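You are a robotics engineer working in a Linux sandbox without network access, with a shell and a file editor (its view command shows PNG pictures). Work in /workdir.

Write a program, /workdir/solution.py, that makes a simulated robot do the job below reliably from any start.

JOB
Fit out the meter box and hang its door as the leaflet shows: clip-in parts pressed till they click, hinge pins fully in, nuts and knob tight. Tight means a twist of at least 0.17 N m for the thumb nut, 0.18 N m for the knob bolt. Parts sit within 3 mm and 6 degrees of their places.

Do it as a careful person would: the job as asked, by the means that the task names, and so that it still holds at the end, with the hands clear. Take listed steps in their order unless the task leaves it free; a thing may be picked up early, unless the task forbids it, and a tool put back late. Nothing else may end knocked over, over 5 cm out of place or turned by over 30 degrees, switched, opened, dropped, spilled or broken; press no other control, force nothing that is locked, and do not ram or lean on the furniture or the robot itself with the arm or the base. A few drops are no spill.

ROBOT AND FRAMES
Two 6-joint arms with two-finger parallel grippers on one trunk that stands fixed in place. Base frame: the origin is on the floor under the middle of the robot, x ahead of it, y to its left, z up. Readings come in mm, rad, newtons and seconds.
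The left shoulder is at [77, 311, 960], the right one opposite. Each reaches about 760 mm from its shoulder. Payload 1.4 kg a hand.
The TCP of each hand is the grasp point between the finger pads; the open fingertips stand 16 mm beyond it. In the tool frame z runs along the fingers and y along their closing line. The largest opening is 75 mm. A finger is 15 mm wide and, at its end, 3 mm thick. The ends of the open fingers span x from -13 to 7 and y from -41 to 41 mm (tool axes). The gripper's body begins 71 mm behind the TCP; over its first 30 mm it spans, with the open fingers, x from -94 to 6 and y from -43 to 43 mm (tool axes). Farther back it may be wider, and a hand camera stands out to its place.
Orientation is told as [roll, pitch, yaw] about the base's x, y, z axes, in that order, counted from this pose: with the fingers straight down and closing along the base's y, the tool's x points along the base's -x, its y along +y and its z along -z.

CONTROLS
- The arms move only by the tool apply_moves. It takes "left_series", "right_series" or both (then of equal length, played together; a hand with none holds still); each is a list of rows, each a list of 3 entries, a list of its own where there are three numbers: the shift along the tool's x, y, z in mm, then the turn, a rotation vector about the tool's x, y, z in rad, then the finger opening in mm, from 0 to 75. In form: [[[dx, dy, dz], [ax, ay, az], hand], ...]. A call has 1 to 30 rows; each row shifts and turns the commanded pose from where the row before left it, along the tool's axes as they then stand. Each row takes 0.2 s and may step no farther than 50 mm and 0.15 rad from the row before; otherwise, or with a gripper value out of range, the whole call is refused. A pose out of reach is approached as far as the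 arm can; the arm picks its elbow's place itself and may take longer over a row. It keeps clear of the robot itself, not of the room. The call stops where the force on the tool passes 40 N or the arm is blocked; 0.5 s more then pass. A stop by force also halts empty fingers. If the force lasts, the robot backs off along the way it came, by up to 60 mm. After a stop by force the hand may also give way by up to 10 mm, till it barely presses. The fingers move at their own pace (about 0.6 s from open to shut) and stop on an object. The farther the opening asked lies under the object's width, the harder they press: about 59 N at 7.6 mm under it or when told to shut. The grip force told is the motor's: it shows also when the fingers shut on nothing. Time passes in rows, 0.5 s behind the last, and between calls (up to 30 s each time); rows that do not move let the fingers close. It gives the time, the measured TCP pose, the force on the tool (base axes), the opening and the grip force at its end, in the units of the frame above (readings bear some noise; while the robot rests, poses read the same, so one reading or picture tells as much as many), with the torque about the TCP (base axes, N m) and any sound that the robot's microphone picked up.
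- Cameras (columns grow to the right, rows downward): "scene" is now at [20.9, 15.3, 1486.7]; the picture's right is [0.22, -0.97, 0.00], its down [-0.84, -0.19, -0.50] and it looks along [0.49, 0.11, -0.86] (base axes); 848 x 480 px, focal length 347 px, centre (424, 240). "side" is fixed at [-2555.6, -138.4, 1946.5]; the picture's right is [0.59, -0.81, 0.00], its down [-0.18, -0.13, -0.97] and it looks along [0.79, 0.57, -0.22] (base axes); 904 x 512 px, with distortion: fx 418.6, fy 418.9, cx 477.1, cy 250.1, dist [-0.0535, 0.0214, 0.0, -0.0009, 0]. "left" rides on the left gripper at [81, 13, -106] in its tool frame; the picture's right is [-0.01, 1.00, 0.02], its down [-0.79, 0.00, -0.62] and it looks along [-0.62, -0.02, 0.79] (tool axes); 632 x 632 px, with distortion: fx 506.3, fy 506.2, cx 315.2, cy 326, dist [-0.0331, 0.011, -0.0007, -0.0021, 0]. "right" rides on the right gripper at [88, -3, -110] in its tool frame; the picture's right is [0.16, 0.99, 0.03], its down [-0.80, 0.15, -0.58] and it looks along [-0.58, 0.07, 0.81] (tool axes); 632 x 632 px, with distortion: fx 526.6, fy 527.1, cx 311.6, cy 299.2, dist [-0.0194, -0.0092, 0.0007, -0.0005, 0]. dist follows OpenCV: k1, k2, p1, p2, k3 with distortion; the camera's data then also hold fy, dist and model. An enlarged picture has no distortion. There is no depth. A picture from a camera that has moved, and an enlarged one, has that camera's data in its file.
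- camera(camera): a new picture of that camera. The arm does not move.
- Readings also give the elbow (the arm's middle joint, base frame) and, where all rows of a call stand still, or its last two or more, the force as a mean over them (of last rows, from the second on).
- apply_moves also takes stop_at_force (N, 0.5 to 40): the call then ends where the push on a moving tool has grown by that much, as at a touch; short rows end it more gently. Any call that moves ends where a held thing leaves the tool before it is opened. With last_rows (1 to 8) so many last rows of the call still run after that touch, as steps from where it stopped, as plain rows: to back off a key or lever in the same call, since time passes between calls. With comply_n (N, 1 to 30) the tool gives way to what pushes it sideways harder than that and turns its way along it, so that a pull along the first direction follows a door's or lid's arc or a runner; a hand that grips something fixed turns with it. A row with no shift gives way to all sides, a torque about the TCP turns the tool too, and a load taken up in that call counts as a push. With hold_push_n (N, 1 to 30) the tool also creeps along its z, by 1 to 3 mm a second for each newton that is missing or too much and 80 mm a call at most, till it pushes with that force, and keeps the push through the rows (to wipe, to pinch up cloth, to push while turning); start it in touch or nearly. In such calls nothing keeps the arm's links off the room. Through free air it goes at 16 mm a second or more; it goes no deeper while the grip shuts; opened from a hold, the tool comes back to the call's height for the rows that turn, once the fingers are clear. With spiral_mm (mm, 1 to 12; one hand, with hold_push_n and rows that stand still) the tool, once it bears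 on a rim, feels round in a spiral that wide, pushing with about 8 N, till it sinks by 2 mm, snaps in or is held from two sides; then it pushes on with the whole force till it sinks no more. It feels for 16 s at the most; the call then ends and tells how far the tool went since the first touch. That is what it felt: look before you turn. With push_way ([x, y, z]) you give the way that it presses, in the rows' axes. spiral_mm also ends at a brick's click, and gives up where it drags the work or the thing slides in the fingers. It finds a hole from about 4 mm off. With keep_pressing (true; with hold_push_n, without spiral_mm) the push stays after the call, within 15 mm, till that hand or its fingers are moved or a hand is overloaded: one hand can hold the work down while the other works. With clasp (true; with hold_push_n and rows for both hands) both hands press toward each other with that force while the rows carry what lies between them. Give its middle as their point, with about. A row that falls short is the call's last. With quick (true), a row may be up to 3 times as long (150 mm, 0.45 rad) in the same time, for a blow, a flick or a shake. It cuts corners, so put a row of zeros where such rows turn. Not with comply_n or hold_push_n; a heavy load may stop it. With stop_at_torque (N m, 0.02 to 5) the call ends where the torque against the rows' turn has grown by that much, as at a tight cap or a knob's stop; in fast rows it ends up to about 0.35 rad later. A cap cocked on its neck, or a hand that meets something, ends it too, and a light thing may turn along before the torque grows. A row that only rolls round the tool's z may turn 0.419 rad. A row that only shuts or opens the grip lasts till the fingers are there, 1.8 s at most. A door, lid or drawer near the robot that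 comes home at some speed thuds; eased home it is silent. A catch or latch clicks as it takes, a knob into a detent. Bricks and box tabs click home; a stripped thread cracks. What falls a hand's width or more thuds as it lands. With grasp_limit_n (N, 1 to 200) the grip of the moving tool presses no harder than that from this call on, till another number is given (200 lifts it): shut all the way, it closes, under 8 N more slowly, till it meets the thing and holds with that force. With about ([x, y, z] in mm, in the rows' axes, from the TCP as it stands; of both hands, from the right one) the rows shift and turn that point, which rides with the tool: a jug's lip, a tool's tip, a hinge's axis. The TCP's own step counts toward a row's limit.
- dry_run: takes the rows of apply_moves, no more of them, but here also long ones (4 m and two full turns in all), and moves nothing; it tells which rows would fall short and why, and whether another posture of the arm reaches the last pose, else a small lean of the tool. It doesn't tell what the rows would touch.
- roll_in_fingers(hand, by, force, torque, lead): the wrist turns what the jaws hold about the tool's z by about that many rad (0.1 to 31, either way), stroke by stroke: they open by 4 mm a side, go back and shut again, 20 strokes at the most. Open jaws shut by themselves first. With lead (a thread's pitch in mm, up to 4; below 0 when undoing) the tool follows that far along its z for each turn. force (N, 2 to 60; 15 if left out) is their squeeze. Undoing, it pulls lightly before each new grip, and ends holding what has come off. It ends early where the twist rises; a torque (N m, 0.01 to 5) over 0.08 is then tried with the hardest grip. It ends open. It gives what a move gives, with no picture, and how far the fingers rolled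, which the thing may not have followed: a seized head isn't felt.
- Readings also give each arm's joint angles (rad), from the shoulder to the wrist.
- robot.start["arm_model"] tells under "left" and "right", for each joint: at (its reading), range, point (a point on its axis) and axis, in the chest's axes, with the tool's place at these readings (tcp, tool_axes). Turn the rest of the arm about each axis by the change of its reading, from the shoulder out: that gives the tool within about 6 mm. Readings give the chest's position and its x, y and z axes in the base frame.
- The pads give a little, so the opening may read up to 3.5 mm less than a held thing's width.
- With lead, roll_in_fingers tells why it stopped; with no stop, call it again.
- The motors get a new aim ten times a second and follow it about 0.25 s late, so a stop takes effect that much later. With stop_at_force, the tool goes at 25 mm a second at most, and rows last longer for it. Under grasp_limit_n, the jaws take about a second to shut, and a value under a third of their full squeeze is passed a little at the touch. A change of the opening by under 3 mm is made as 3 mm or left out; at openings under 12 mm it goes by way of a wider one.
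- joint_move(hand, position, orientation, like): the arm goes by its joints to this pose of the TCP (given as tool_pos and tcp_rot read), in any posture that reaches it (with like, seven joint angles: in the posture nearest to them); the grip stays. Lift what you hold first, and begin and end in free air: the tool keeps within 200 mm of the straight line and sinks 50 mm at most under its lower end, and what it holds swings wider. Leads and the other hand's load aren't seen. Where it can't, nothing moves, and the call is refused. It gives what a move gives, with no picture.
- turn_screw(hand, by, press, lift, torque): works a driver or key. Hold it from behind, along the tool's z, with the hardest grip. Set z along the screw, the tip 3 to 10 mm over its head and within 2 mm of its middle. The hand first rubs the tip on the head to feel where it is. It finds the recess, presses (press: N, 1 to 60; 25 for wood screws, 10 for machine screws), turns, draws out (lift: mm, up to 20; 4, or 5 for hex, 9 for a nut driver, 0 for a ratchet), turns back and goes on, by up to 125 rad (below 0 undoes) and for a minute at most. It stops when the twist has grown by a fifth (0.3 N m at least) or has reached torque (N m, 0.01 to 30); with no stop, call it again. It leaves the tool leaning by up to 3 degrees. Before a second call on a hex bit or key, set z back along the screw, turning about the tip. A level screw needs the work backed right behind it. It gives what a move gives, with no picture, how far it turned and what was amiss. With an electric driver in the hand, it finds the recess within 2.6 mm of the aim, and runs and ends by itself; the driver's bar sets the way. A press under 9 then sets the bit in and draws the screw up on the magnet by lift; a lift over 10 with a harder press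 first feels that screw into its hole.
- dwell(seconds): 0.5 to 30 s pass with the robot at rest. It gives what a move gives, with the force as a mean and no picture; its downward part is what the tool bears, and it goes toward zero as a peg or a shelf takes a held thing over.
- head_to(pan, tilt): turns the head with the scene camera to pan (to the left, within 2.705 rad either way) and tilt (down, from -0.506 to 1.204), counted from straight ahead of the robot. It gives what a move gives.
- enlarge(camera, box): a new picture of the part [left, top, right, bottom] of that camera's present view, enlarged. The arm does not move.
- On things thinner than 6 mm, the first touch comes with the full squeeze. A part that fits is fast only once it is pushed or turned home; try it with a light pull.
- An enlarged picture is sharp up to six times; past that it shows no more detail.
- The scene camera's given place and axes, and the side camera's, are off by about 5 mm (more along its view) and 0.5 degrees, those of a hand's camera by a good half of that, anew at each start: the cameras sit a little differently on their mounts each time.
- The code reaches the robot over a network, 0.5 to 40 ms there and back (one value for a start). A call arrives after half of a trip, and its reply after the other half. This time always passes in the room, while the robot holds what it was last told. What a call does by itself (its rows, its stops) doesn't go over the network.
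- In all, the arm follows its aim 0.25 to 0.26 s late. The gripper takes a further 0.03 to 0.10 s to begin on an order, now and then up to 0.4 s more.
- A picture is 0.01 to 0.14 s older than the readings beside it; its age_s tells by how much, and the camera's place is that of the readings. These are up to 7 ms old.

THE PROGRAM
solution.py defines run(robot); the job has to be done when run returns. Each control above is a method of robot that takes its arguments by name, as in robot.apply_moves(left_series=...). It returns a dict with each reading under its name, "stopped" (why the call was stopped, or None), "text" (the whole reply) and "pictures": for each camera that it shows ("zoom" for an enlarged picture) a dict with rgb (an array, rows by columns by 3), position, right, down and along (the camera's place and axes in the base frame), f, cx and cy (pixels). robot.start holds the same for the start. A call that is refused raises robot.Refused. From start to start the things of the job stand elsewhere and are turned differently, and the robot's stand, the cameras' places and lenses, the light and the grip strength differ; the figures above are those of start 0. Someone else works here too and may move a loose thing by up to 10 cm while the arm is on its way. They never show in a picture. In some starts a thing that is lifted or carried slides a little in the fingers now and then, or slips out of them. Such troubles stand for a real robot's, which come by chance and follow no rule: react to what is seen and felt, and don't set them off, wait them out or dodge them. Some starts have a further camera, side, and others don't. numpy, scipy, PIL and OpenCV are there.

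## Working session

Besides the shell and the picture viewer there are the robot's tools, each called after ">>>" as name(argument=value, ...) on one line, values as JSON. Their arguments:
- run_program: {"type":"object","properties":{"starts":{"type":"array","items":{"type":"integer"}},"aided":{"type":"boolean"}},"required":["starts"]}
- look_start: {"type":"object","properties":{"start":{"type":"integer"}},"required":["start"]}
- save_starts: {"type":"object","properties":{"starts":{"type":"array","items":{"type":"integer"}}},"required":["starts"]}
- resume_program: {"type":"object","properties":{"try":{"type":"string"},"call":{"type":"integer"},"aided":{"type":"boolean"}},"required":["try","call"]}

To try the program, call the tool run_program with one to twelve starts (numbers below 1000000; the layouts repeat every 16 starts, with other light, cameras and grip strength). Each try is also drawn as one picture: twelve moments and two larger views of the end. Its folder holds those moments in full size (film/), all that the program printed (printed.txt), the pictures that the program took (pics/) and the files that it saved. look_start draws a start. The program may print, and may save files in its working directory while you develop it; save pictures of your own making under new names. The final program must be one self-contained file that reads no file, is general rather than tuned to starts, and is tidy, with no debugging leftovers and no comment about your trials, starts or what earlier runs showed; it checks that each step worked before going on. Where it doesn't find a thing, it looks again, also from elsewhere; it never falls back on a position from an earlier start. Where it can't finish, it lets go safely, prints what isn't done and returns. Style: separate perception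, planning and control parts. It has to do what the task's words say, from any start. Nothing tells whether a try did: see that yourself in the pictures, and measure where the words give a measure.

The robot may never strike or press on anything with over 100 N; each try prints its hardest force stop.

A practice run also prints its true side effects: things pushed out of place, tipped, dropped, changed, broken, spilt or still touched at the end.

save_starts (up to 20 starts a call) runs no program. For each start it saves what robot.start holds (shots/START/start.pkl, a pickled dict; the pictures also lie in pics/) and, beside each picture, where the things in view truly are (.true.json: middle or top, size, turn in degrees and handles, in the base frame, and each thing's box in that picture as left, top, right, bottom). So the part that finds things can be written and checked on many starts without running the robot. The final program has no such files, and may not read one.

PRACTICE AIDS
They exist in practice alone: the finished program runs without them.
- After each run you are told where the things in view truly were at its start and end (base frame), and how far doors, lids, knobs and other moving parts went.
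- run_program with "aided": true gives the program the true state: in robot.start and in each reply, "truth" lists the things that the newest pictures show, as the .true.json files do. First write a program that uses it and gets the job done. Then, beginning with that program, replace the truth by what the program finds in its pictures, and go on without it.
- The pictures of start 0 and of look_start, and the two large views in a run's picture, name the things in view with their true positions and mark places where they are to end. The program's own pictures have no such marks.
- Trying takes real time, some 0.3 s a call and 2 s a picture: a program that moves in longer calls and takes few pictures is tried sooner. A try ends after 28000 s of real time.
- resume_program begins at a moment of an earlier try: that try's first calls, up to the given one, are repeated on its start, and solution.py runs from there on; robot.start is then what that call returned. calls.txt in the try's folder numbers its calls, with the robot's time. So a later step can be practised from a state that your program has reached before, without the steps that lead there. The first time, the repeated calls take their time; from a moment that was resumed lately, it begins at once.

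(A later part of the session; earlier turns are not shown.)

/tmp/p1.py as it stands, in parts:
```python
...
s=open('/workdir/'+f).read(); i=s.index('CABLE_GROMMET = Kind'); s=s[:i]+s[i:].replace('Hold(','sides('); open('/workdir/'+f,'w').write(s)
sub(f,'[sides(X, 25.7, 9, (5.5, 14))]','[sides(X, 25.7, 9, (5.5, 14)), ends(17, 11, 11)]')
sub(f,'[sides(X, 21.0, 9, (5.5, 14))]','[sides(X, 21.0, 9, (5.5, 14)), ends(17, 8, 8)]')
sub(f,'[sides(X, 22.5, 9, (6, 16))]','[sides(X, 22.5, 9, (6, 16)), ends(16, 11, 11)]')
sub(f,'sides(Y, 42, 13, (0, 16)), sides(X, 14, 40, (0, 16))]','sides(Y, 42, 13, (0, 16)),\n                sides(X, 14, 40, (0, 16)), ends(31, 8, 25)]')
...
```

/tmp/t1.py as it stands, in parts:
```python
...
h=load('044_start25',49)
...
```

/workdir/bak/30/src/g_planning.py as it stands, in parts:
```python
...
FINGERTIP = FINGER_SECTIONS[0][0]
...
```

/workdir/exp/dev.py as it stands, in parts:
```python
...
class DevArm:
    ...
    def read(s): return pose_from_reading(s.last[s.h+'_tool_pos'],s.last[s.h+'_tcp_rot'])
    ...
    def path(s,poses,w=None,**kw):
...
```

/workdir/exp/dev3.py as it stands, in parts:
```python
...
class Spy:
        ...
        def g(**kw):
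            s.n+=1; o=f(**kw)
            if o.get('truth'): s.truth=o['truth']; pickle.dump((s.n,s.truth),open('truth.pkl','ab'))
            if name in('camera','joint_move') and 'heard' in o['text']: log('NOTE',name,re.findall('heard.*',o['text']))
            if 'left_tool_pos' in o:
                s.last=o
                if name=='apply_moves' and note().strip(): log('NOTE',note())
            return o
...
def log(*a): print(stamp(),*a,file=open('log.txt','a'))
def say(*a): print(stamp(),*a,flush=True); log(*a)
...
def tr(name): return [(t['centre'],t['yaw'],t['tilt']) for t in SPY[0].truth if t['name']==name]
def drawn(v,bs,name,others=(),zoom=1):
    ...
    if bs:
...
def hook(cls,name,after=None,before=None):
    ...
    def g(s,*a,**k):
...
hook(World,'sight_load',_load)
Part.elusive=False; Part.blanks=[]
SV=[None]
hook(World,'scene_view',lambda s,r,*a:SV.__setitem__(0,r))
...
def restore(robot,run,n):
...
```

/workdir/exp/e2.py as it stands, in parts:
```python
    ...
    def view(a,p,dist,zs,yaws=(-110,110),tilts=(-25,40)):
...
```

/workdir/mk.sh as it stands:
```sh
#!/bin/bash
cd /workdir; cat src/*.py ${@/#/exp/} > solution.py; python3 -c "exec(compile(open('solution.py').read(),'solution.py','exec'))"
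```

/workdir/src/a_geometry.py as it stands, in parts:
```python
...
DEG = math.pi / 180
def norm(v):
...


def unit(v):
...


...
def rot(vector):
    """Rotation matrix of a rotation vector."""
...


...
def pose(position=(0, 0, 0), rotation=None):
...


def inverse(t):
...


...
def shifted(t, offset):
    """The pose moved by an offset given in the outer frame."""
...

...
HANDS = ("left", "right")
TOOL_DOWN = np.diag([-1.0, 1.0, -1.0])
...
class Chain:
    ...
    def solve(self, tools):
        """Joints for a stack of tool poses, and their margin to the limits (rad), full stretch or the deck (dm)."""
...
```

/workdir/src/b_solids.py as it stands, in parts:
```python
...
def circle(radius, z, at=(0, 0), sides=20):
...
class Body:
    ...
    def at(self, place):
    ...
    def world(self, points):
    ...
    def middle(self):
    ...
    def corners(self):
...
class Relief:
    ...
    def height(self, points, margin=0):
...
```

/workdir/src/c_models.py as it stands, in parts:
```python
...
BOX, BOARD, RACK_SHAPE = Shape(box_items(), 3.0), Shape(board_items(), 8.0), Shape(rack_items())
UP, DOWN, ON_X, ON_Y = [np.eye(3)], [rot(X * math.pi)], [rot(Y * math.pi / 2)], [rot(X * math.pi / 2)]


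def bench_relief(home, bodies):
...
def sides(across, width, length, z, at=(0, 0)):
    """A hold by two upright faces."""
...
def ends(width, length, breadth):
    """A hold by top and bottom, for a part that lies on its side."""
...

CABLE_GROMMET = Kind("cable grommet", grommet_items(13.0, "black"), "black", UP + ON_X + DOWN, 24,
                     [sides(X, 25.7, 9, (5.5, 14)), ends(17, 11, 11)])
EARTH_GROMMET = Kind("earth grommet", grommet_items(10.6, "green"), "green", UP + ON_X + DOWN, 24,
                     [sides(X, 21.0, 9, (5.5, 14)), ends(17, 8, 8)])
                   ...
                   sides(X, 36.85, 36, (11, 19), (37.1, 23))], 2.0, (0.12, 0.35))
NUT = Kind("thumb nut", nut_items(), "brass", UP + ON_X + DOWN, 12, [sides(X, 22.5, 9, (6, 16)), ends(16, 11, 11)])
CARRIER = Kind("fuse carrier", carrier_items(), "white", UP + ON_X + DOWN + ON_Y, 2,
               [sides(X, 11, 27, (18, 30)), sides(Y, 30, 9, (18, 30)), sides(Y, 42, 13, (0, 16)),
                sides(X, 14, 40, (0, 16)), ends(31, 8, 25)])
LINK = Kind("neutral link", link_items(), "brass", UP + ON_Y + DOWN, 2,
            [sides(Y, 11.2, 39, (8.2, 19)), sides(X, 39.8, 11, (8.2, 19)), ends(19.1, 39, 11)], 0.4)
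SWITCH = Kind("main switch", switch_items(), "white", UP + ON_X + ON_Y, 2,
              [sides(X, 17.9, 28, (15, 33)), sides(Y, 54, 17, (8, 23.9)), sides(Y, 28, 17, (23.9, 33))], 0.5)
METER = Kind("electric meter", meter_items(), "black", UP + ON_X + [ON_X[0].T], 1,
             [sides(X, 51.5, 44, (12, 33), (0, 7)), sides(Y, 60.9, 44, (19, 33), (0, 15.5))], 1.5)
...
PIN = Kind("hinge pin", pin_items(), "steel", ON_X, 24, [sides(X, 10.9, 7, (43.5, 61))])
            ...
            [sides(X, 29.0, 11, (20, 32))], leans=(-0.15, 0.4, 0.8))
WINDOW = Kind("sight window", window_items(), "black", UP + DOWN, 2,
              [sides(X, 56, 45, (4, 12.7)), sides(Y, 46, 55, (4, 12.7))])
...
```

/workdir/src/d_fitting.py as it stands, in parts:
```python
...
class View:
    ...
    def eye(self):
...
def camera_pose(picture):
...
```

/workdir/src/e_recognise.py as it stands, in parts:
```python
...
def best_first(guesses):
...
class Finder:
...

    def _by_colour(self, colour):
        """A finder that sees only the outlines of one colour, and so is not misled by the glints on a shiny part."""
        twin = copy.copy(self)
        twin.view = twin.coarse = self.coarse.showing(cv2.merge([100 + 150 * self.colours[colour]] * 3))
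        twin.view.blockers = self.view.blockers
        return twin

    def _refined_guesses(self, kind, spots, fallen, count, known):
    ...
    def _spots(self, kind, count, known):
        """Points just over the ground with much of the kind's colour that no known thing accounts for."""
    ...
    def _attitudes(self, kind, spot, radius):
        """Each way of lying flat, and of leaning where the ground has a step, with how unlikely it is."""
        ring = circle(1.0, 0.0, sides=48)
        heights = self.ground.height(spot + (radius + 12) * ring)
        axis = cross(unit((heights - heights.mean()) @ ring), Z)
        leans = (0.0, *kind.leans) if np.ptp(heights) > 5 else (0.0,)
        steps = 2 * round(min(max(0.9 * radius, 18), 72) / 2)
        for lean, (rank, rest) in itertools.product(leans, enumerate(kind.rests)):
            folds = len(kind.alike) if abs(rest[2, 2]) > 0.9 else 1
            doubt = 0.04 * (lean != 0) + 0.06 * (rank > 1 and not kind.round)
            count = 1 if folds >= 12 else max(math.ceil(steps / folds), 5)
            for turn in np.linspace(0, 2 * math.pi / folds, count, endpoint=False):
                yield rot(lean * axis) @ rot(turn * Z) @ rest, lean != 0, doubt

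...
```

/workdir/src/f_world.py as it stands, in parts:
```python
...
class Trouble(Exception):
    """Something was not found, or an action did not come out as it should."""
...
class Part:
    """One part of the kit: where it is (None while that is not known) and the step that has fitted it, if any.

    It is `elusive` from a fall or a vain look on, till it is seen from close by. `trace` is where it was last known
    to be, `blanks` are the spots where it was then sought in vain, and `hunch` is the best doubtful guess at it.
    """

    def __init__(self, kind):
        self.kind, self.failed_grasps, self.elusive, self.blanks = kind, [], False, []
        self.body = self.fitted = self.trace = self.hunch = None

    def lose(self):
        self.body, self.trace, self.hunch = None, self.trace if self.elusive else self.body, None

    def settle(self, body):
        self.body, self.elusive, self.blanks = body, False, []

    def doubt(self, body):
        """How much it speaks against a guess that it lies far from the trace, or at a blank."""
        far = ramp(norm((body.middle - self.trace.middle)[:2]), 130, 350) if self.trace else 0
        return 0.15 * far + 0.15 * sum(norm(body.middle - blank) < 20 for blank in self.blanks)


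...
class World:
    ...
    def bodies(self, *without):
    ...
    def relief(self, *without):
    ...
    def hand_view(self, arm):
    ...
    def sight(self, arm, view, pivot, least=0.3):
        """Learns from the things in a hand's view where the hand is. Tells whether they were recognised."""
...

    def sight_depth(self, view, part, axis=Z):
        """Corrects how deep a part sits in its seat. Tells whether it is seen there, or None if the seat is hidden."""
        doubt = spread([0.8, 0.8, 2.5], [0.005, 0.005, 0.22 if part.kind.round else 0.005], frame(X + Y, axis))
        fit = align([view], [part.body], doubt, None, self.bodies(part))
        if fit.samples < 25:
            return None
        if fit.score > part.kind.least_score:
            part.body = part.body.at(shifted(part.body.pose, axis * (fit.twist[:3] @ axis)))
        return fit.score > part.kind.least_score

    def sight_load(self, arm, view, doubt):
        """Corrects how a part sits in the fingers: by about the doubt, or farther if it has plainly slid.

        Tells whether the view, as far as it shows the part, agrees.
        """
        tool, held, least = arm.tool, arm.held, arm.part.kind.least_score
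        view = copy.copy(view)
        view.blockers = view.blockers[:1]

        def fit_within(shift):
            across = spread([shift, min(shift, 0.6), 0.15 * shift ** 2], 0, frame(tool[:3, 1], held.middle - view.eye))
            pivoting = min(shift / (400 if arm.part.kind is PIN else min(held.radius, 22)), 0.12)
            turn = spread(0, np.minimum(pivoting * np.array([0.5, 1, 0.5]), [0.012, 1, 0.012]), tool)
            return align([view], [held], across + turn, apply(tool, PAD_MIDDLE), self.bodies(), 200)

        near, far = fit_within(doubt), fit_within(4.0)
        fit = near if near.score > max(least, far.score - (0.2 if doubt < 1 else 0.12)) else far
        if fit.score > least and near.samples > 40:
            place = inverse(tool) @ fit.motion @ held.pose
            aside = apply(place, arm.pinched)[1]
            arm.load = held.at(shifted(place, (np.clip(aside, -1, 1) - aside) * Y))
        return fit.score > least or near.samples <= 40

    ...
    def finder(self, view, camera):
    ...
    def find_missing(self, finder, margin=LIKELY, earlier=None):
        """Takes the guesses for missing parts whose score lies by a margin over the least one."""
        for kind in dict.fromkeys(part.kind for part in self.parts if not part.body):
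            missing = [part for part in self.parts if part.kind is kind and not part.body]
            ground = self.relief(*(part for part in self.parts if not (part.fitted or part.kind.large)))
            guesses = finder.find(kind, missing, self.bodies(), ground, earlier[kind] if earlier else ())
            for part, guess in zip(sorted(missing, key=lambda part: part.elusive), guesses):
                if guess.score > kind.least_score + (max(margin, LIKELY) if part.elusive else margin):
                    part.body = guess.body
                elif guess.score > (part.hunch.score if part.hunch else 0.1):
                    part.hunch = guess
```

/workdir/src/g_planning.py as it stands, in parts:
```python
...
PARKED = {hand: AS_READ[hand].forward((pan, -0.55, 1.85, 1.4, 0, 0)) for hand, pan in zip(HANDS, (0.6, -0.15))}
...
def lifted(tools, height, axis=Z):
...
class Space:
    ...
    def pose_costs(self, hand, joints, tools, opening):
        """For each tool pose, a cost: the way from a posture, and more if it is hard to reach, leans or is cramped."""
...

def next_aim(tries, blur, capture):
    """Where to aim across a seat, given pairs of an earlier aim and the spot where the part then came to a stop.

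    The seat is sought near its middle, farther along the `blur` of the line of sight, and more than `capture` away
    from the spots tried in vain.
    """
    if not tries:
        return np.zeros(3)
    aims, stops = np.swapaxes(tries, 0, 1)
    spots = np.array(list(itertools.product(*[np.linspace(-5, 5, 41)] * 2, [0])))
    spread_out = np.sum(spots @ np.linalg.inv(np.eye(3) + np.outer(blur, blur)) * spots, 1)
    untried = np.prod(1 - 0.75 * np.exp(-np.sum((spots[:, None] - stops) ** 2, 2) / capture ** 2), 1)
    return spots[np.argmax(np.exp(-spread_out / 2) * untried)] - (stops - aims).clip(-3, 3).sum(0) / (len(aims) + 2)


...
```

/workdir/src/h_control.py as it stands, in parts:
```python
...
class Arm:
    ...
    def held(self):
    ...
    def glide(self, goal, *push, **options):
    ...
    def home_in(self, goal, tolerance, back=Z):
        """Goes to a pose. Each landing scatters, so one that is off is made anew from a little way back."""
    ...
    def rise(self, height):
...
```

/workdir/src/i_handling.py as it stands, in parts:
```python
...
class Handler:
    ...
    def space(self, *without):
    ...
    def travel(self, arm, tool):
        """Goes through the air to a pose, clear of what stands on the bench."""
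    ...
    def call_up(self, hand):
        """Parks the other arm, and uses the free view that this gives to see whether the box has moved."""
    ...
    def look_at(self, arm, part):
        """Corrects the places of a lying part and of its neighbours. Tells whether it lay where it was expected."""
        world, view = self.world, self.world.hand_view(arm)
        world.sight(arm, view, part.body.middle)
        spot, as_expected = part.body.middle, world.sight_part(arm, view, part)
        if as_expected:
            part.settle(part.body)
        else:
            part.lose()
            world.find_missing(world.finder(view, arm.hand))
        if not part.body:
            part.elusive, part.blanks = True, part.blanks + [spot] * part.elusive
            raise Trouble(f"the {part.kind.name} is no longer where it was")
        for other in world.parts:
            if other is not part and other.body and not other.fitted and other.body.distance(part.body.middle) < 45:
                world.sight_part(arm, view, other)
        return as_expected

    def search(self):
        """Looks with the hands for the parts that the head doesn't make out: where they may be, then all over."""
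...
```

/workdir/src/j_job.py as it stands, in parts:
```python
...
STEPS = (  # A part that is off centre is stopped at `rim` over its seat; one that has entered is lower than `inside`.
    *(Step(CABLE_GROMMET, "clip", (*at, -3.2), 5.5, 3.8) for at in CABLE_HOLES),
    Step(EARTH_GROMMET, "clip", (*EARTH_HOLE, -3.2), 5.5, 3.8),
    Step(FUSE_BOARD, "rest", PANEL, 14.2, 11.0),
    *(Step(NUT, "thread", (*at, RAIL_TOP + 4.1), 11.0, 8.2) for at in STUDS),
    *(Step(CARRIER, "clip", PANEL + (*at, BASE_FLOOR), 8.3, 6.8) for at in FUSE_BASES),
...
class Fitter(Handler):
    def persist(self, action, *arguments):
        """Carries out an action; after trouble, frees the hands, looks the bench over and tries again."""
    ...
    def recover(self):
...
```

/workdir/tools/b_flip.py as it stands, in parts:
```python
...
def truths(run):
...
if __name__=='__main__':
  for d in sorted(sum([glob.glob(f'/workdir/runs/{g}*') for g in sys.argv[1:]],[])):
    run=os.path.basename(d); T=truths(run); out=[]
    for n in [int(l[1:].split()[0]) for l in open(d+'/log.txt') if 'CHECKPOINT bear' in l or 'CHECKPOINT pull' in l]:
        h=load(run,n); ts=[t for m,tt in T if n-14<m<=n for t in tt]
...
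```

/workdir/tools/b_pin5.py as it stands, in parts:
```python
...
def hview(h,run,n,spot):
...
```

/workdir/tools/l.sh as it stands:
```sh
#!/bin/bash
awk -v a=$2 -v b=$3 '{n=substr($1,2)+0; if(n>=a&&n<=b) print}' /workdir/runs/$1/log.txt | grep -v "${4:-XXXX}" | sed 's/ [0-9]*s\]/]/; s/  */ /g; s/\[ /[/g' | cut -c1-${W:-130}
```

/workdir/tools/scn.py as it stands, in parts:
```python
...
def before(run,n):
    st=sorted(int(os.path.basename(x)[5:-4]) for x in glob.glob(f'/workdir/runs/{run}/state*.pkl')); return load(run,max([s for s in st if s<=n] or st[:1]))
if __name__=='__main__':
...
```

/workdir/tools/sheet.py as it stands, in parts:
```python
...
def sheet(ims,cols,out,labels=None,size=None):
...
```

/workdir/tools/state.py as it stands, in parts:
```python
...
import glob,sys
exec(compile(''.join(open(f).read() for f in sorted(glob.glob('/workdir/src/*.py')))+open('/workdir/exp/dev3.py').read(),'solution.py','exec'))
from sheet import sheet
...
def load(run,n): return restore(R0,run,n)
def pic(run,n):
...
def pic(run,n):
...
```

```bash
cd /workdir/tools; export OMP_NUM_THREADS=1; cat > z_dbg.py <<'EOF'
"""z_dbg.py COLS SIZE RUN:n,n : raw and overlay crops round the drawn part nearest to the picture's middle"""
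from state import *
ims=[];L=[]; size=int(sys.argv[2])
for a in sys.argv[3:]:
    run,ns=a.split(':')
    for n in map(int,ns.split(',')):
        f=sorted(glob.glob(f'/workdir/runs/{run}/dbg/{n:04d}_*grommet*'))[0]; im=cv2.imread(f)[:,:,::-1].astype(int); raw=pic(run,n)['rgb']
        m=(np.abs(im-raw).sum(2)>90); yy,xx=np.nonzero(m); d=np.hypot(xx-300,yy-285); k=d<d.min()+70; x,y=int(np.median(xx[k])),int(np.median(yy[k])); r=70
        for i in (raw,im.astype(np.uint8)):
            c=(255*(i[y-r:y+r,x-r:x+r]/255)**.55).astype(np.uint8); ims.append(cv2.resize(c,(size,size),interpolation=cv2.INTER_CUBIC)); L.append(str(n))
sheet(ims,int(sys.argv[1]),'/tmp/s.jpg',L)
EOF
python3 z_dbg.py 4 300 051_start58:137,140,571 050_start53:193,196 049_start36:107; W=100 ./l.sh 050_start53 188 196
```

```text
[189] survey missing []
[189] CHECKPOINT pulled 415s real 45s cpu
[191] sight 0.63 n237 [-0.5 0.1 -0.9] [0.4 -0.2 -0.1]
[191] part cable grommet 0.70 n176 [-0.1 0.4 0.9] [-1. -0.1 0.9]
[191] part case door 0.62 n82 [-0.7 1. 0. ] [0.1 0.2 0.4]
[191] part sight window 0.75 n290 [0.3 -0.1 0.4] [-0.2 0.5 0.4]
[192] home [-1. -0.4 -0.7]
[193] sight 0.57 n113 [-0.3 -0.8 0. ] [0. -0.1 -0.3]
[193] part cable grommet 0.70 n176 [-0. -0.4 0.7] [-0.9 0.2 -0.6]
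[196] load 0.65 n147 [0.7 -4.1 2. ] [26. 5.7 -0.5] w 24.6
[196] pick cable grommet left 25.2 reads 24.6 lean 1 grip 50.4 tip [0.2 0.3 4.6] plan [0. 0. 9.6]
```

View /tmp/s.jpg

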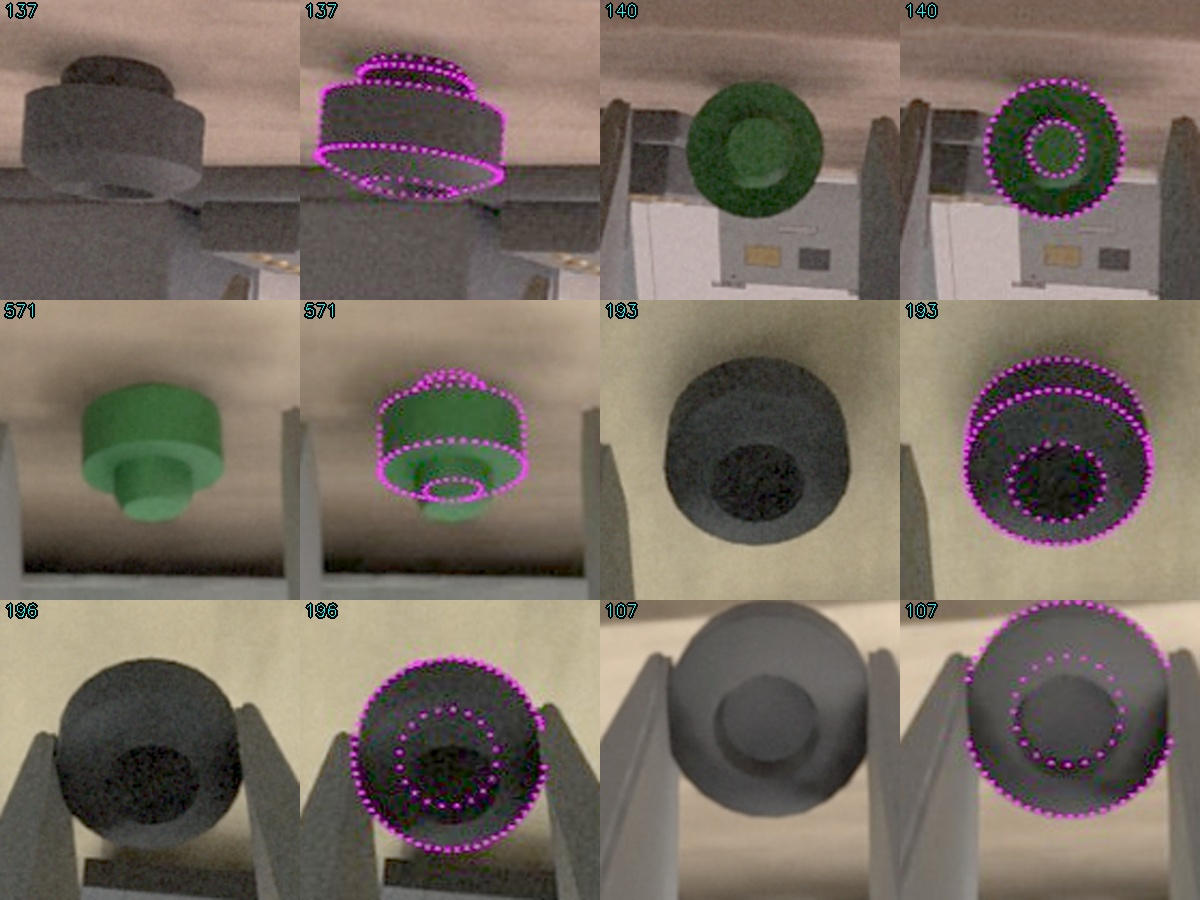

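```bash
cd /workdir && cat > /tmp/e.py <<'EOF'
from tools.ed import *
C='src/c_models.py'
sub(C,'''UP, DOWN, ON_X, ON_Y = [np.eye(3)], [rot(X * math.pi)], [rot(Y * math.pi / 2)], [rot(X * math.pi / 2)]
''','''UP, DOWN, ON_X, ON_Y = [np.eye(3)], [rot(X * math.pi)], [rot(Y * math.pi / 2)], [rot(X * math.pi / 2)]
ROUND_RESTS = UP + ON_X + DOWN + [rot(Y * 47 * DEG)]
''')
sub(C,'"black", UP + ON_X + DOWN, 24','"black", ROUND_RESTS, 24')
sub(C,'"green", UP + ON_X + DOWN, 24','"green", ROUND_RESTS, 24')
sub(C,'"brass", UP + ON_X + DOWN, 12','"brass", ROUND_RESTS, 12')
sub(C,'''[sides(Y, 11.2, 39, (8.2, 19)), sides(X, 39.8, 11, (8.2, 19)), ends(19.1, 39, 11)], 0.4)''',
'''[sides(Y, 11.2, 39, (8.2, 19)), sides(X, 39.8, 11, (8.2, 19)), sides(X, 44, 8, (0, 8.2)),
             ends(19.1, 39, 11)], 0.4)''')
sub(C,'"black", UP + DOWN, 2','"black", UP + DOWN + ON_Y, 2')
sub('src/e_recognise.py','0.06 * (rank > 1 and not kind.round)','0.06 * (rank > 1 + kind.round)')
W='src/f_world.py'
sub(W,'''        view.blockers = view.blockers[:1]

''','''        view.blockers = view.blockers[:1]
        lever = {PIN: 400, CABLE_GROMMET: 60, EARTH_GROMMET: 60}.get(arm.part.kind, min(held.radius, 22))

''')
sub(W,'pivoting = min(shift / (400 if arm.part.kind is PIN else min(held.radius, 22)), 0.12)','pivoting = min(shift / lever, 0.12)')
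sub(W,'''            ground = self.relief(*(part for part in self.parts if not (part.fitted or part.kind.large)))
''','''            small = [part for part in self.parts if not (part.fitted or part.kind.large)]
            ground = self.relief() if any(part.elusive for part in missing) else self.relief(*small)
''')
EOF
PYTHONPATH=. python3 /tmp/e.py; cd tools; export OMP_NUM_THREADS=1; cat > b_att.py <<'EOF'
"""close views of round parts: best score of the true attitude against the best of a wrong one"""
from b_flip import *
from b_pin5 import hview
rows=[]
for d in sorted(sum([glob.glob(f'/workdir/runs/{g}*') for g in sys.argv[1:]],[])):
    run=os.path.basename(d); L=open(d+'/log.txt').read().split('\n'); T=truths(run); st=sorted(int(os.path.basename(x)[5:-4]) for x in glob.glob(d+'/state*.pkl')); out=[]
    for i,l in enumerate(L):
        if '  part ' in l and 'sight' in L[i-1] and 'home' not in L[i-2] and ('grommet' in l or 'nut' in l):
            n=int(l[1:].split()[0]); name=' '.join(l.split()[3:5]); h=load(run,max(s for s in st if s<n)); w=h.world
            p=pic(run,n); tcp=(camera_pose(p)@inverse(h.calibration.mounts[p['name']]))[:3,3]
            c=[t for t in max((x for x in T if x[0]<=n),key=lambda x:x[0])[1] if t['name']==name]
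            if not c: continue
            t=min(c,key=lambda t:norm(t['centre']-tcp))
            if norm(t['centre']-tcp)>80: continue
            arm,v=hview(h,run,n,np.array(t['centre'],float)); kind=[q.kind for q in w.parts if q.kind.name==name][0]
            b=t['boxes'][p['name']] if 'boxes' in t else None
            f=w.finder(v,arm.hand); same=[q for q in w.parts if q.kind is kind and not q.fitted]; f.ground=w.relief(*(q for q in w.parts if not(q.fitted or q.kind.large))); known=w.bodies(*same)
            sp=list(f._spots(kind,5,known))
            if not sp: continue
            spot=min(sp,key=lambda s:norm(s-t['centre'])); t0=time.process_time()
            G=best_first(f._refined_guesses(kind,[spot],[],8,known)); tilt=lambda g:math.acos(np.clip(g.body.pose[2,2],-1,1))/DEG
            right=[g for g in G if abs(tilt(g)-t['tilt'])<22]; r=right[0] if right else None
            wrong=[g for g in G if not r or g.body.pose[:3,2]@r.body.pose[:3,2]<.85]
            out.append(f"{n}{name[0]}{t['tilt']:.0f}:{r.score if r else 0:.2f}/"+(f"{wrong[0].score:.2f}@{tilt(wrong[0]):.0f}" if wrong else '-')+('!' if wrong and (not r or wrong[0].score>r.score) else ''))
    print(run[9:],*[o.replace('0.','.') for o in out],flush=True)
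EOF
timeout 570 python3 b_att.py 051_start58 049_start34 050_start40 050_start41 050_start42 051_start52
```

```text
34 53c43:.57/.20@47 53c43:.57/.20@47 70c0:.86/.46@180 76c90:.00/.34@57! 98c90:.52/.43@90 101e0:.65/.44@180 116e45:.53/.39@0 121t0:.63/.37@90 135t0:.60/.27@47 193c0:.71/.48@47 215c90:.00/.15@4! 242e44:.27/.10@47 267e90:.73/.40@90 281e0:.72/.17@47 284e0:.67/.47@180 349t0:.61/.41@47 503t0:.62/.38@180
40 54e48:.53/.28@90 69e0:.58/.41@180 150c0:.49/.35@180 172c0:.65/.46@47 204e0:.65/.42@180 284t0:.65/.29@47 474t0:.75/.24@47
41 69e0:.00/.52@47! 69t0:.59/.26@90 82e0:.76/.55@47 84t180:.58/.51@0 101t90:.39/.30@90 107t90:.00/.31@0! 123t90:.51/.33@90 126t90:.06/.00@47 139t0:.13/.12@90 204c0:.77/.48@47 224c0:.71/.47@47 252e0:.35/.23@180 319t0:.62/.37@47 515t0:.69/.25@47
42 93c0:.58/.42@180 106c0:.70/.38@180 109e180:.57/.52@0 125e90:.40/.33@90 131e90:.11/.12@47! 149e90:.17/.30@37! 153e90:.09/.04@90 168e0:.75/.14@47 173t90:.36/.23@90 192t0:.80/.44@180 192c0:.69/.40@180 258c0:.71/.46@47 258t0:.55/.36@58 282c0:.81/.40@180 309e0:.00/.23@47! 324e0:.69/.38@180 331e0:.69/.39@180 420t0:.54/.38@73 564t0:.61/.18@90
52 105c90:.11/.11@20 111c44:.58/.34@90 126c0:.85/.48@180 134c90:.10/.08@90 149c0:.69/.36@180 250c0:.76/.48@47 279c0:.51/.42@47 305e0:.76/.43@180 356t0:.72/.24@47 535t0:.60/.32@47
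58 96c0:.54/.36@180 110c0:.69/.38@180 114e180:.56/.54@0 129e90:.15/.12@90 135e90:.70/.40@47 137e90:.46/.39@90 151e180:.55/.37@0 155t90:.00/- 176t0:.69/.41@180 234c0:.72/.45@180 258c0:.63/.43@47 271c0:.78/.34@180 277c0:.69/.40@47 303e180:.59/.46@26 318e180:.53/.43@47 325e180:.60/.41@47 358e90:.60/.53@90 373e180:.55/.54@0 380e180:.58/.39@0 418e180:.62/.41@47 481e180:.59/.40@47 514e90:.74/.60@90 531e180:.56/.46@0 534e180:.62/.43@47 567e180:.00/.33@47! 589e180:.51/.36@47 603e90:.47/.40@90 606e90:.00/.31@47! 622e90:.00/.29@47! 629e90:.59/.38@90 646e0:.75/.51@180 649e0:.76/.47@180 723t0:.56/.28@47 864t0:.00/.20@47!
```

```bash
cd /workdir && cat exp/p1.py; cat > /tmp/e.py <<'EOF'
from tools.ed import *
sub('src/e_recognise.py','''    def _by_colour(self, colour):''','''    def rival(self, kind, body, known, ground):
        """Another way for a round part to lie at its spot, if there is one that fits the view plainly better."""
        self.ground = ground
        guesses = best_first(self._refined_guesses(kind, [body.world(kind.shape.centroid)], [body], 8, known))
        alike = [guess.score for guess in guesses if guess.body.pose[:3, 2] @ body.pose[:3, 2] > 0.85]
        return guesses[0].body if guesses[0].score > max([kind.least_score, *alike]) + 0.08 else None

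    def _by_colour(self, colour):''')
W='src/f_world.py'
sub(W,'''    to be, `blanks` are the spots where it was then sought in vain, and `hunch` is the best doubtful guess at it.
''','''    to be, `blanks` are the spots where it was then sought in vain, and `hunch` is the best doubtful guess at it.
    `balks` counts the times that no grasp would do for it.
''')
sub(W,'self.kind, self.failed_grasps, self.elusive, self.blanks = kind, [], False, []','self.kind, self.failed_grasps, self.balks, self.elusive, self.blanks = kind, [], 0, False, []')
sub(W,'''    def sight_depth(self''','''    def sight_attitude(self, arm, view, part):
        """Corrects which way up a grommet or nut lies, since all ways look much alike. Tells whether it was right."""
        rival = part.kind.rests is ROUND_RESTS and self.finder(view, arm.hand).rival(
            part.kind, part.body, self.bodies(part), self.relief(part))
        part.body = rival or part.body
        return not rival

    def sight_depth(self''')
I='src/i_handling.py'
sub(I,'''        if as_expected:
            part.settle(part.body)
''','''        if as_expected:
            part.settle(part.body)
            as_expected = world.sight_attitude(arm, view, part)
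''')
sub(I,'''        part.lose()
        self.search()
        raise Trouble(f"no grasp takes the {part.kind.name} to its place")
''','''        part.balks += 1
        if part.balks % 2 == 0 and not part.kind.large:
            self.nudge(part)
        part.lose()
        self.search()
        raise Trouble(f"no grasp takes the {part.kind.name} to its place")

    def nudge(self, part):
        """Draws a part a little way toward more room, with the shut fingertips on its top."""
        hand, tool, shift = dragging_stroke(part.body, self.space(part), self.random)
        arm = self.call_up(hand)
        arm.opening = 0.0
        self.travel(arm, lifted(tool, 15))
        self.world.sight(arm, self.world.hand_view(arm), part.body.middle)
        arm.home_in(lifted(tool, 4), 2.0)
        arm.glide(tool, -3 * Z)
        arm.glide(shifted(tool, shift), 1.5 * unit(shift) - 3 * Z, speed=15)
        part.settle(part.body.at(shifted(part.body.pose, shift)))
        arm.rise(25)
''')
sub('src/g_planning.py','''def next_aim(''','''def dragging_stroke(body, space, random):
    """A hand, a pose with its shut fingertips on a body's top, and a shift that leads to more level ground."""
    shifts, foot, relief = circle(30, 0), body.corners[:, 2].min(), space.relief
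    ahead = np.stack([share * shifts[:, None] + circle(share * (body.radius + 12), 0) for share in (0.5, 0.75, 1)], 1)
    roughness = np.minimum(np.abs(relief.height(body.middle + ahead, 4) - foot), 60).mean((1, 2))
    shift = shifts[np.argmin(roughness + random.uniform(0, 2, len(shifts)))]
    top = np.append(body.middle[:2], max(body.corners[:, 2].max(), relief.height(body.middle, -2)))
    turns = [rot(np.append(random.uniform(-0.7, 0.7, 2), 0)) @ rot(Z * yaw) @ TOOL_DOWN for yaw in range(600)]
    tools = np.array([pose(top - turn @ (0, 0, FINGERTIP), turn) for turn in turns])
    costs = np.array([sum(space.pose_costs(hand, space.chains[hand].solve(PARKED[hand])[0], lifted(tools, share, shift), 0)
                          for share in (0, 1)) + 2e3 * tools[:, 2, 2] for hand in HANDS])
    number, index = np.unravel_index(costs.argmin(), costs.shape)
    if costs[number, index] > 3e3:
        raise Trouble("the fingers cannot get at a part")
    return HANDS[number], tools[index], shift


def next_aim(''')
sub('exp/dev3.py','Part.elusive=False;','Part.elusive=False; Part.balks=0;')
sub('exp/dev3.py',"SV=[None]","hook(World,'sight_attitude',lambda s,r,arm,view,part:r or (say('ATTITUDE',part.kind.name,part.body.pose[:3,2].round(1),[t[2] for t in tr(part.kind.name) if norm(t[0]-part.body.middle)<25]),drawn(view,[part.body],'att_'+part.kind.name)))\nhook(Handler,'nudge',lambda s,r,part:say('NUDGED',part.kind.name,part.body.middle.round(),tr(part.kind.name)),lambda s,part:say('NUDGE',part.body.middle.round(),tr(part.kind.name)))\nSV=[None]")
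EOF
PYTHONPATH=. python3 /tmp/e.py
cat > exp/p1.py <<'EOF'
def run(robot):
    h=restore(robot,'051_start62',335); w=h.world
    h.recover()
    P=lambda k:[p for p in w.parts if p.kind is k]
    say([p.body.middle.round() for p in P(NUT)])
    for p in (P(CARRIER)[0],P(LINK)[0],max(P(NUT),key=lambda p:-p.body.middle[1]),P(METER)[0],P(SWITCH)[0]):
        try: h.nudge(p)
        except Trouble: pass
        h.recover()
    h.persist(h.fit,STEPS[4]); say('done')
EOF
./mk.sh dev3.py p1.py
```

```text
def run(robot):
    SPY[0]=Spy(robot); f=Fitter(SPY[0]); f.get_bearings(); f.persist(f.search); f.draw_near()
    pins=[st for st in STEPS if st.kind is PIN]
    for st in STEPS:
        if st.kind in(DOOR,PIN): f.persist(f.carry_out,st)
    for st in pins:
        part=next(p for p in f.world.parts if p.fitted is st); part.fitted=None
        def out():
            arm,_=f.fetch(part,st); arm.rise(30); f.set_aside(arm); f.look_at(arm,part)
        f.persist(out); f.persist(f.carry_out,st)
    f.clear_up()
```

>>> resume_program(try="051_start62", call=335, aided=true)

```text
start 62: the program ran to its end; ended at 707 s after 207 calls; force stops 0; side effects: meter parts board hangs over the edge; picture: runs/052_start62/film.png
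truly, at the start (base frame, mm): fuse board middle [707.0, -405.0, 758.0], turned -85.0 degrees; case door middle [703.0, 290.0, 769.0], turned -93.0 degrees; hinge pin middle [518.0, 354.0, 770.0], turned 85.0 degrees; hinge pin middle [565.0, 352.0, 770.0], turned 85.0 degrees; cable grommet middle [511.0, 132.0, 757.0], turned -96.0 degrees; cable grommet middle [520.0, -40.0, 757.0], turned -132.0 degrees; earth grommet middle [467.0, 150.0, 742.0], turned -42.0 degrees; thumb nut middle [452.0, -164.0, 742.0], turned 164.0 degrees; thumb nut middle [452.0, -73.0, 742.0], turned -145.0 degrees; fuse carrier middle [603.0, -453.0, 755.0], turned 21.0 degrees; fuse carrier middle [496.0, -394.0, 755.0], turned -70.0 degrees; fuse carrier middle [509.0, -309.0, 755.0], turned 9.0 degrees; neutral link middle [463.0, -301.0, 758.0], turned 103.0 degrees; main switch middle [574.0, -422.0, 757.0], turned 93.0 degrees; electric meter middle [572.0, -208.0, 765.0], turned 82.0 degrees; terminal cover middle [603.0, -330.0, 756.0], turned 117.0 degrees
truly, at the end (base frame, mm): fuse board middle [561.0, -35.0, 778.0], turned -96.0 degrees; case door middle [592.0, 287.0, 769.0], turned -96.0 degrees; cable grommet middle [476.0, 61.0, 765.0], turned -160.0 degrees; cable grommet middle [459.0, -113.0, 765.0], turned 97.0 degrees; earth grommet middle [472.0, 15.0, 765.0], turned -164.0 degrees; thumb nut middle [379.0, -102.0, 758.0], turned 108.0 degrees; thumb nut middle [500.0, 62.0, 776.0], turned -111.0 degrees; fuse carrier middle [453.0, -449.0, 755.0], turned 21.0 degrees; fuse carrier middle [349.0, -385.0, 755.0], turned -78.0 degrees; fuse carrier middle [375.0, -282.0, 755.0], turned 172.0 degrees; neutral link middle [344.0, -293.0, 758.0], turned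 100.0 degrees; main switch middle [425.0, -391.0, 757.0], turned 171.0 degrees; electric meter middle [432.0, -222.0, 765.0], turned 83.0 degrees; terminal cover middle [460.0, -326.0, 756.0], turned 114.0 degrees; sight window middle [375.0, 46.0, 755.0], turned -118.0 degrees; meter case middle [541.0, -33.0, 794.0], turned -96.0 degrees
[356 533s] [array([366.,  54., 758.]), array([373., -92., 758.])]
[356 533s] NUDGE [ 359. -298.  757.] [([453.0, -449.0, 755.0], 21.0, 90), ([349.0, -385.0, 755.0], -78.0, 90), ([367.0, -300.0, 755.0], 7.0, 90)]
[363 550s] NUDGED fuse carrier [ 373. -271.  757.] [([453.0, -449.0, 755.0], 21.0, 90), ([349.0, -385.0, 755.0], -78.0, 90), ([375.0, -282.0, 755.0], 172.0, 90)]
[383 554s] NUDGE [ 314. -289.  760.] [([321.0, -291.0, 758.0], 100.0, 0)]
[389 569s] NUDGED neutral link [ 343. -294.  760.] [([344.0, -293.0, 758.0], 100.0, 0)]
[410 574s] NUDGE [373. -92. 758.] [([381.0, -93.0, 756.0], 95.0, 0), ([368.0, 53.0, 769.0], 174.0, 0)]
[418 592s] NUDGED thumb nut [ 368. -122.  758.] [([379.0, -102.0, 758.0], 108.0, 55), ([368.0, 53.0, 769.0], 174.0, 0)]
[438 598s] NUDGE [ 427. -202.  767.] [([435.0, -204.0, 765.0], 79.0, 0)]
[444 614s] NUDGED electric meter [ 422. -232.  767.] [([432.0, -222.0, 765.0], 83.0, 0)]
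[465 620s] NUDGE [ 418. -414.  759.] [([426.0, -417.0, 757.0], 102.0, 90)]
[471 638s] NUDGED main switch [ 413. -385.  759.] [([425.0, -391.0, 757.0], 171.0, 90)]
[495 656s] TROUBLE no grasp takes the thumb nut to its place
[542 707s] done
```

```bash
cd /workdir && ls && cat mk.sh && wc -l src/*.py && awk 'length>120 {print FILENAME": "FNR": "length}' src/*.py && diff -r bak/43 src | head -300
```

```text
bak
data
exp
mk.sh
pics
runs
shots
solution.py
src
start0
tools
#!/bin/bash
cd /workdir; cat src/*.py ${@/#/exp/} > solution.py; python3 -c "exec(compile(open('solution.py').read(),'solution.py','exec'))"
   230 src/a_geometry.py
   264 src/b_solids.py
   239 src/c_models.py
   275 src/d_fitting.py
   239 src/e_recognise.py
   113 src/f_calibration.py
   286 src/f_world.py
   375 src/g_planning.py
   189 src/h_control.py
   329 src/i_handling.py
   274 src/j_job.py
  2813 total
src/g_planning.py: 280: 123
diff -r bak/43/c_models.py src/c_models.py
126a127
> ROUND_RESTS = UP + ON_X + DOWN + [rot(Y * 47 * DEG)]
166c167
< CABLE_GROMMET = Kind("cable grommet", grommet_items(13.0, "black"), "black", UP + ON_X + DOWN, 24,
---
> CABLE_GROMMET = Kind("cable grommet", grommet_items(13.0, "black"), "black", ROUND_RESTS, 24,
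168c169
< EARTH_GROMMET = Kind("earth grommet", grommet_items(10.6, "green"), "green", UP + ON_X + DOWN, 24,
---
> EARTH_GROMMET = Kind("earth grommet", grommet_items(10.6, "green"), "green", ROUND_RESTS, 24,
173c174
< NUT = Kind("thumb nut", nut_items(), "brass", UP + ON_X + DOWN, 12, [sides(X, 22.5, 9, (6, 16)), ends(16, 11, 11)])
---
> NUT = Kind("thumb nut", nut_items(), "brass", ROUND_RESTS, 12, [sides(X, 22.5, 9, (6, 16)), ends(16, 11, 11)])
178c179,180
<             [sides(Y, 11.2, 39, (8.2, 19)), sides(X, 39.8, 11, (8.2, 19)), ends(19.1, 39, 11)], 0.4)
---
>             [sides(Y, 11.2, 39, (8.2, 19)), sides(X, 39.8, 11, (8.2, 19)), sides(X, 44, 8, (0, 8.2)),
>              ends(19.1, 39, 11)], 0.4)
190c192
< WINDOW = Kind("sight window", window_items(), "black", UP + DOWN, 2,
---
> WINDOW = Kind("sight window", window_items(), "black", UP + DOWN + ON_Y, 2,
diff -r bak/43/e_recognise.py src/e_recognise.py
76a77,83
>     def rival(self, kind, body, known, ground):
>         """Another way for a round part to lie at its spot, if there is one that fits the view plainly better."""
>         self.ground = ground
>         guesses = best_first(self._refined_guesses(kind, [body.world(kind.shape.centroid)], [body], 8, known))
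>         alike = [guess.score for guess in guesses if guess.body.pose[:3, 2] @ body.pose[:3, 2] > 0.85]
>         return guesses[0].body if guesses[0].score > max([kind.least_score, *alike]) + 0.08 else None
> 
178c185
<             doubt = 0.04 * (lean != 0) + 0.06 * (rank > 1 and not kind.round)
---
>             doubt = 0.04 * (lean != 0) + 0.06 * (rank > 1 + kind.round)
diff -r bak/43/f_world.py src/f_world.py
25a26
>     `balks` counts the times that no grasp would do for it.
29c30
<         self.kind, self.failed_grasps, self.elusive, self.blanks = kind, [], False, []
---
>         self.kind, self.failed_grasps, self.balks, self.elusive, self.blanks = kind, [], 0, False, []
165a167,173
>     def sight_attitude(self, arm, view, part):
>         """Corrects which way up a grommet or nut lies, since all ways look much alike. Tells whether it was right."""
>         rival = part.kind.rests is ROUND_RESTS and self.finder(view, arm.hand).rival(
>             part.kind, part.body, self.bodies(part), self.relief(part))
>         part.body = rival or part.body
>         return not rival
> 
183a192
>         lever = {PIN: 400, CABLE_GROMMET: 60, EARTH_GROMMET: 60}.get(arm.part.kind, min(held.radius, 22))
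187c196
<             pivoting = min(shift / (400 if arm.part.kind is PIN else min(held.radius, 22)), 0.12)
---
>             pivoting = min(shift / lever, 0.12)
270c279,280
<             ground = self.relief(*(part for part in self.parts if not (part.fitted or part.kind.large)))
---
>             small = [part for part in self.parts if not (part.fitted or part.kind.large)]
>             ground = self.relief() if any(part.elusive for part in missing) else self.relief(*small)
diff -r bak/43/g_planning.py src/g_planning.py
270a271,287
> def dragging_stroke(body, space, random):
>     """A hand, a pose with its shut fingertips on a body's top, and a shift that leads to more level ground."""
>     shifts, foot, relief = circle(30, 0), body.corners[:, 2].min(), space.relief
>     ahead = np.stack([share * shifts[:, None] + circle(share * (body.radius + 12), 0) for share in (0.5, 0.75, 1)], 1)
>     roughness = np.minimum(np.abs(relief.height(body.middle + ahead, 4) - foot), 60).mean((1, 2))
>     shift = shifts[np.argmin(roughness + random.uniform(0, 2, len(shifts)))]
>     top = np.append(body.middle[:2], max(body.corners[:, 2].max(), relief.height(body.middle, -2)))
>     turns = [rot(np.append(random.uniform(-0.7, 0.7, 2), 0)) @ rot(Z * yaw) @ TOOL_DOWN for yaw in range(600)]
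>     tools = np.array([pose(top - turn @ (0, 0, FINGERTIP), turn) for turn in turns])
>     costs = np.array([sum(space.pose_costs(hand, space.chains[hand].solve(PARKED[hand])[0], lifted(tools, share, shift), 0)
>                           for share in (0, 1)) + 2e3 * tools[:, 2, 2] for hand in HANDS])
>     number, index = np.unravel_index(costs.argmin(), costs.shape)
>     if costs[number, index] > 3e3:
>         raise Trouble("the fingers cannot get at a part")
>     return HANDS[number], tools[index], shift
> 
> 
diff -r bak/43/i_handling.py src/i_handling.py
147a148
>             as_expected = world.sight_attitude(arm, view, part)
241a243,245
>         part.balks += 1
>         if part.balks % 2 == 0 and not part.kind.large:
>             self.nudge(part)
244a249,261
> 
>     def nudge(self, part):
>         """Draws a part a little way toward more room, with the shut fingertips on its top."""
>         hand, tool, shift = dragging_stroke(part.body, self.space(part), self.random)
>         arm = self.call_up(hand)
>         arm.opening = 0.0
>         self.travel(arm, lifted(tool, 15))
>         self.world.sight(arm, self.world.hand_view(arm), part.body.middle)
>         arm.home_in(lifted(tool, 4), 2.0)
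>         arm.glide(tool, -3 * Z)
>         arm.glide(shifted(tool, shift), 1.5 * unit(shift) - 3 * Z, speed=15)
>         part.settle(part.body.at(shifted(part.body.pose, shift)))
>         arm.rise(25)
```

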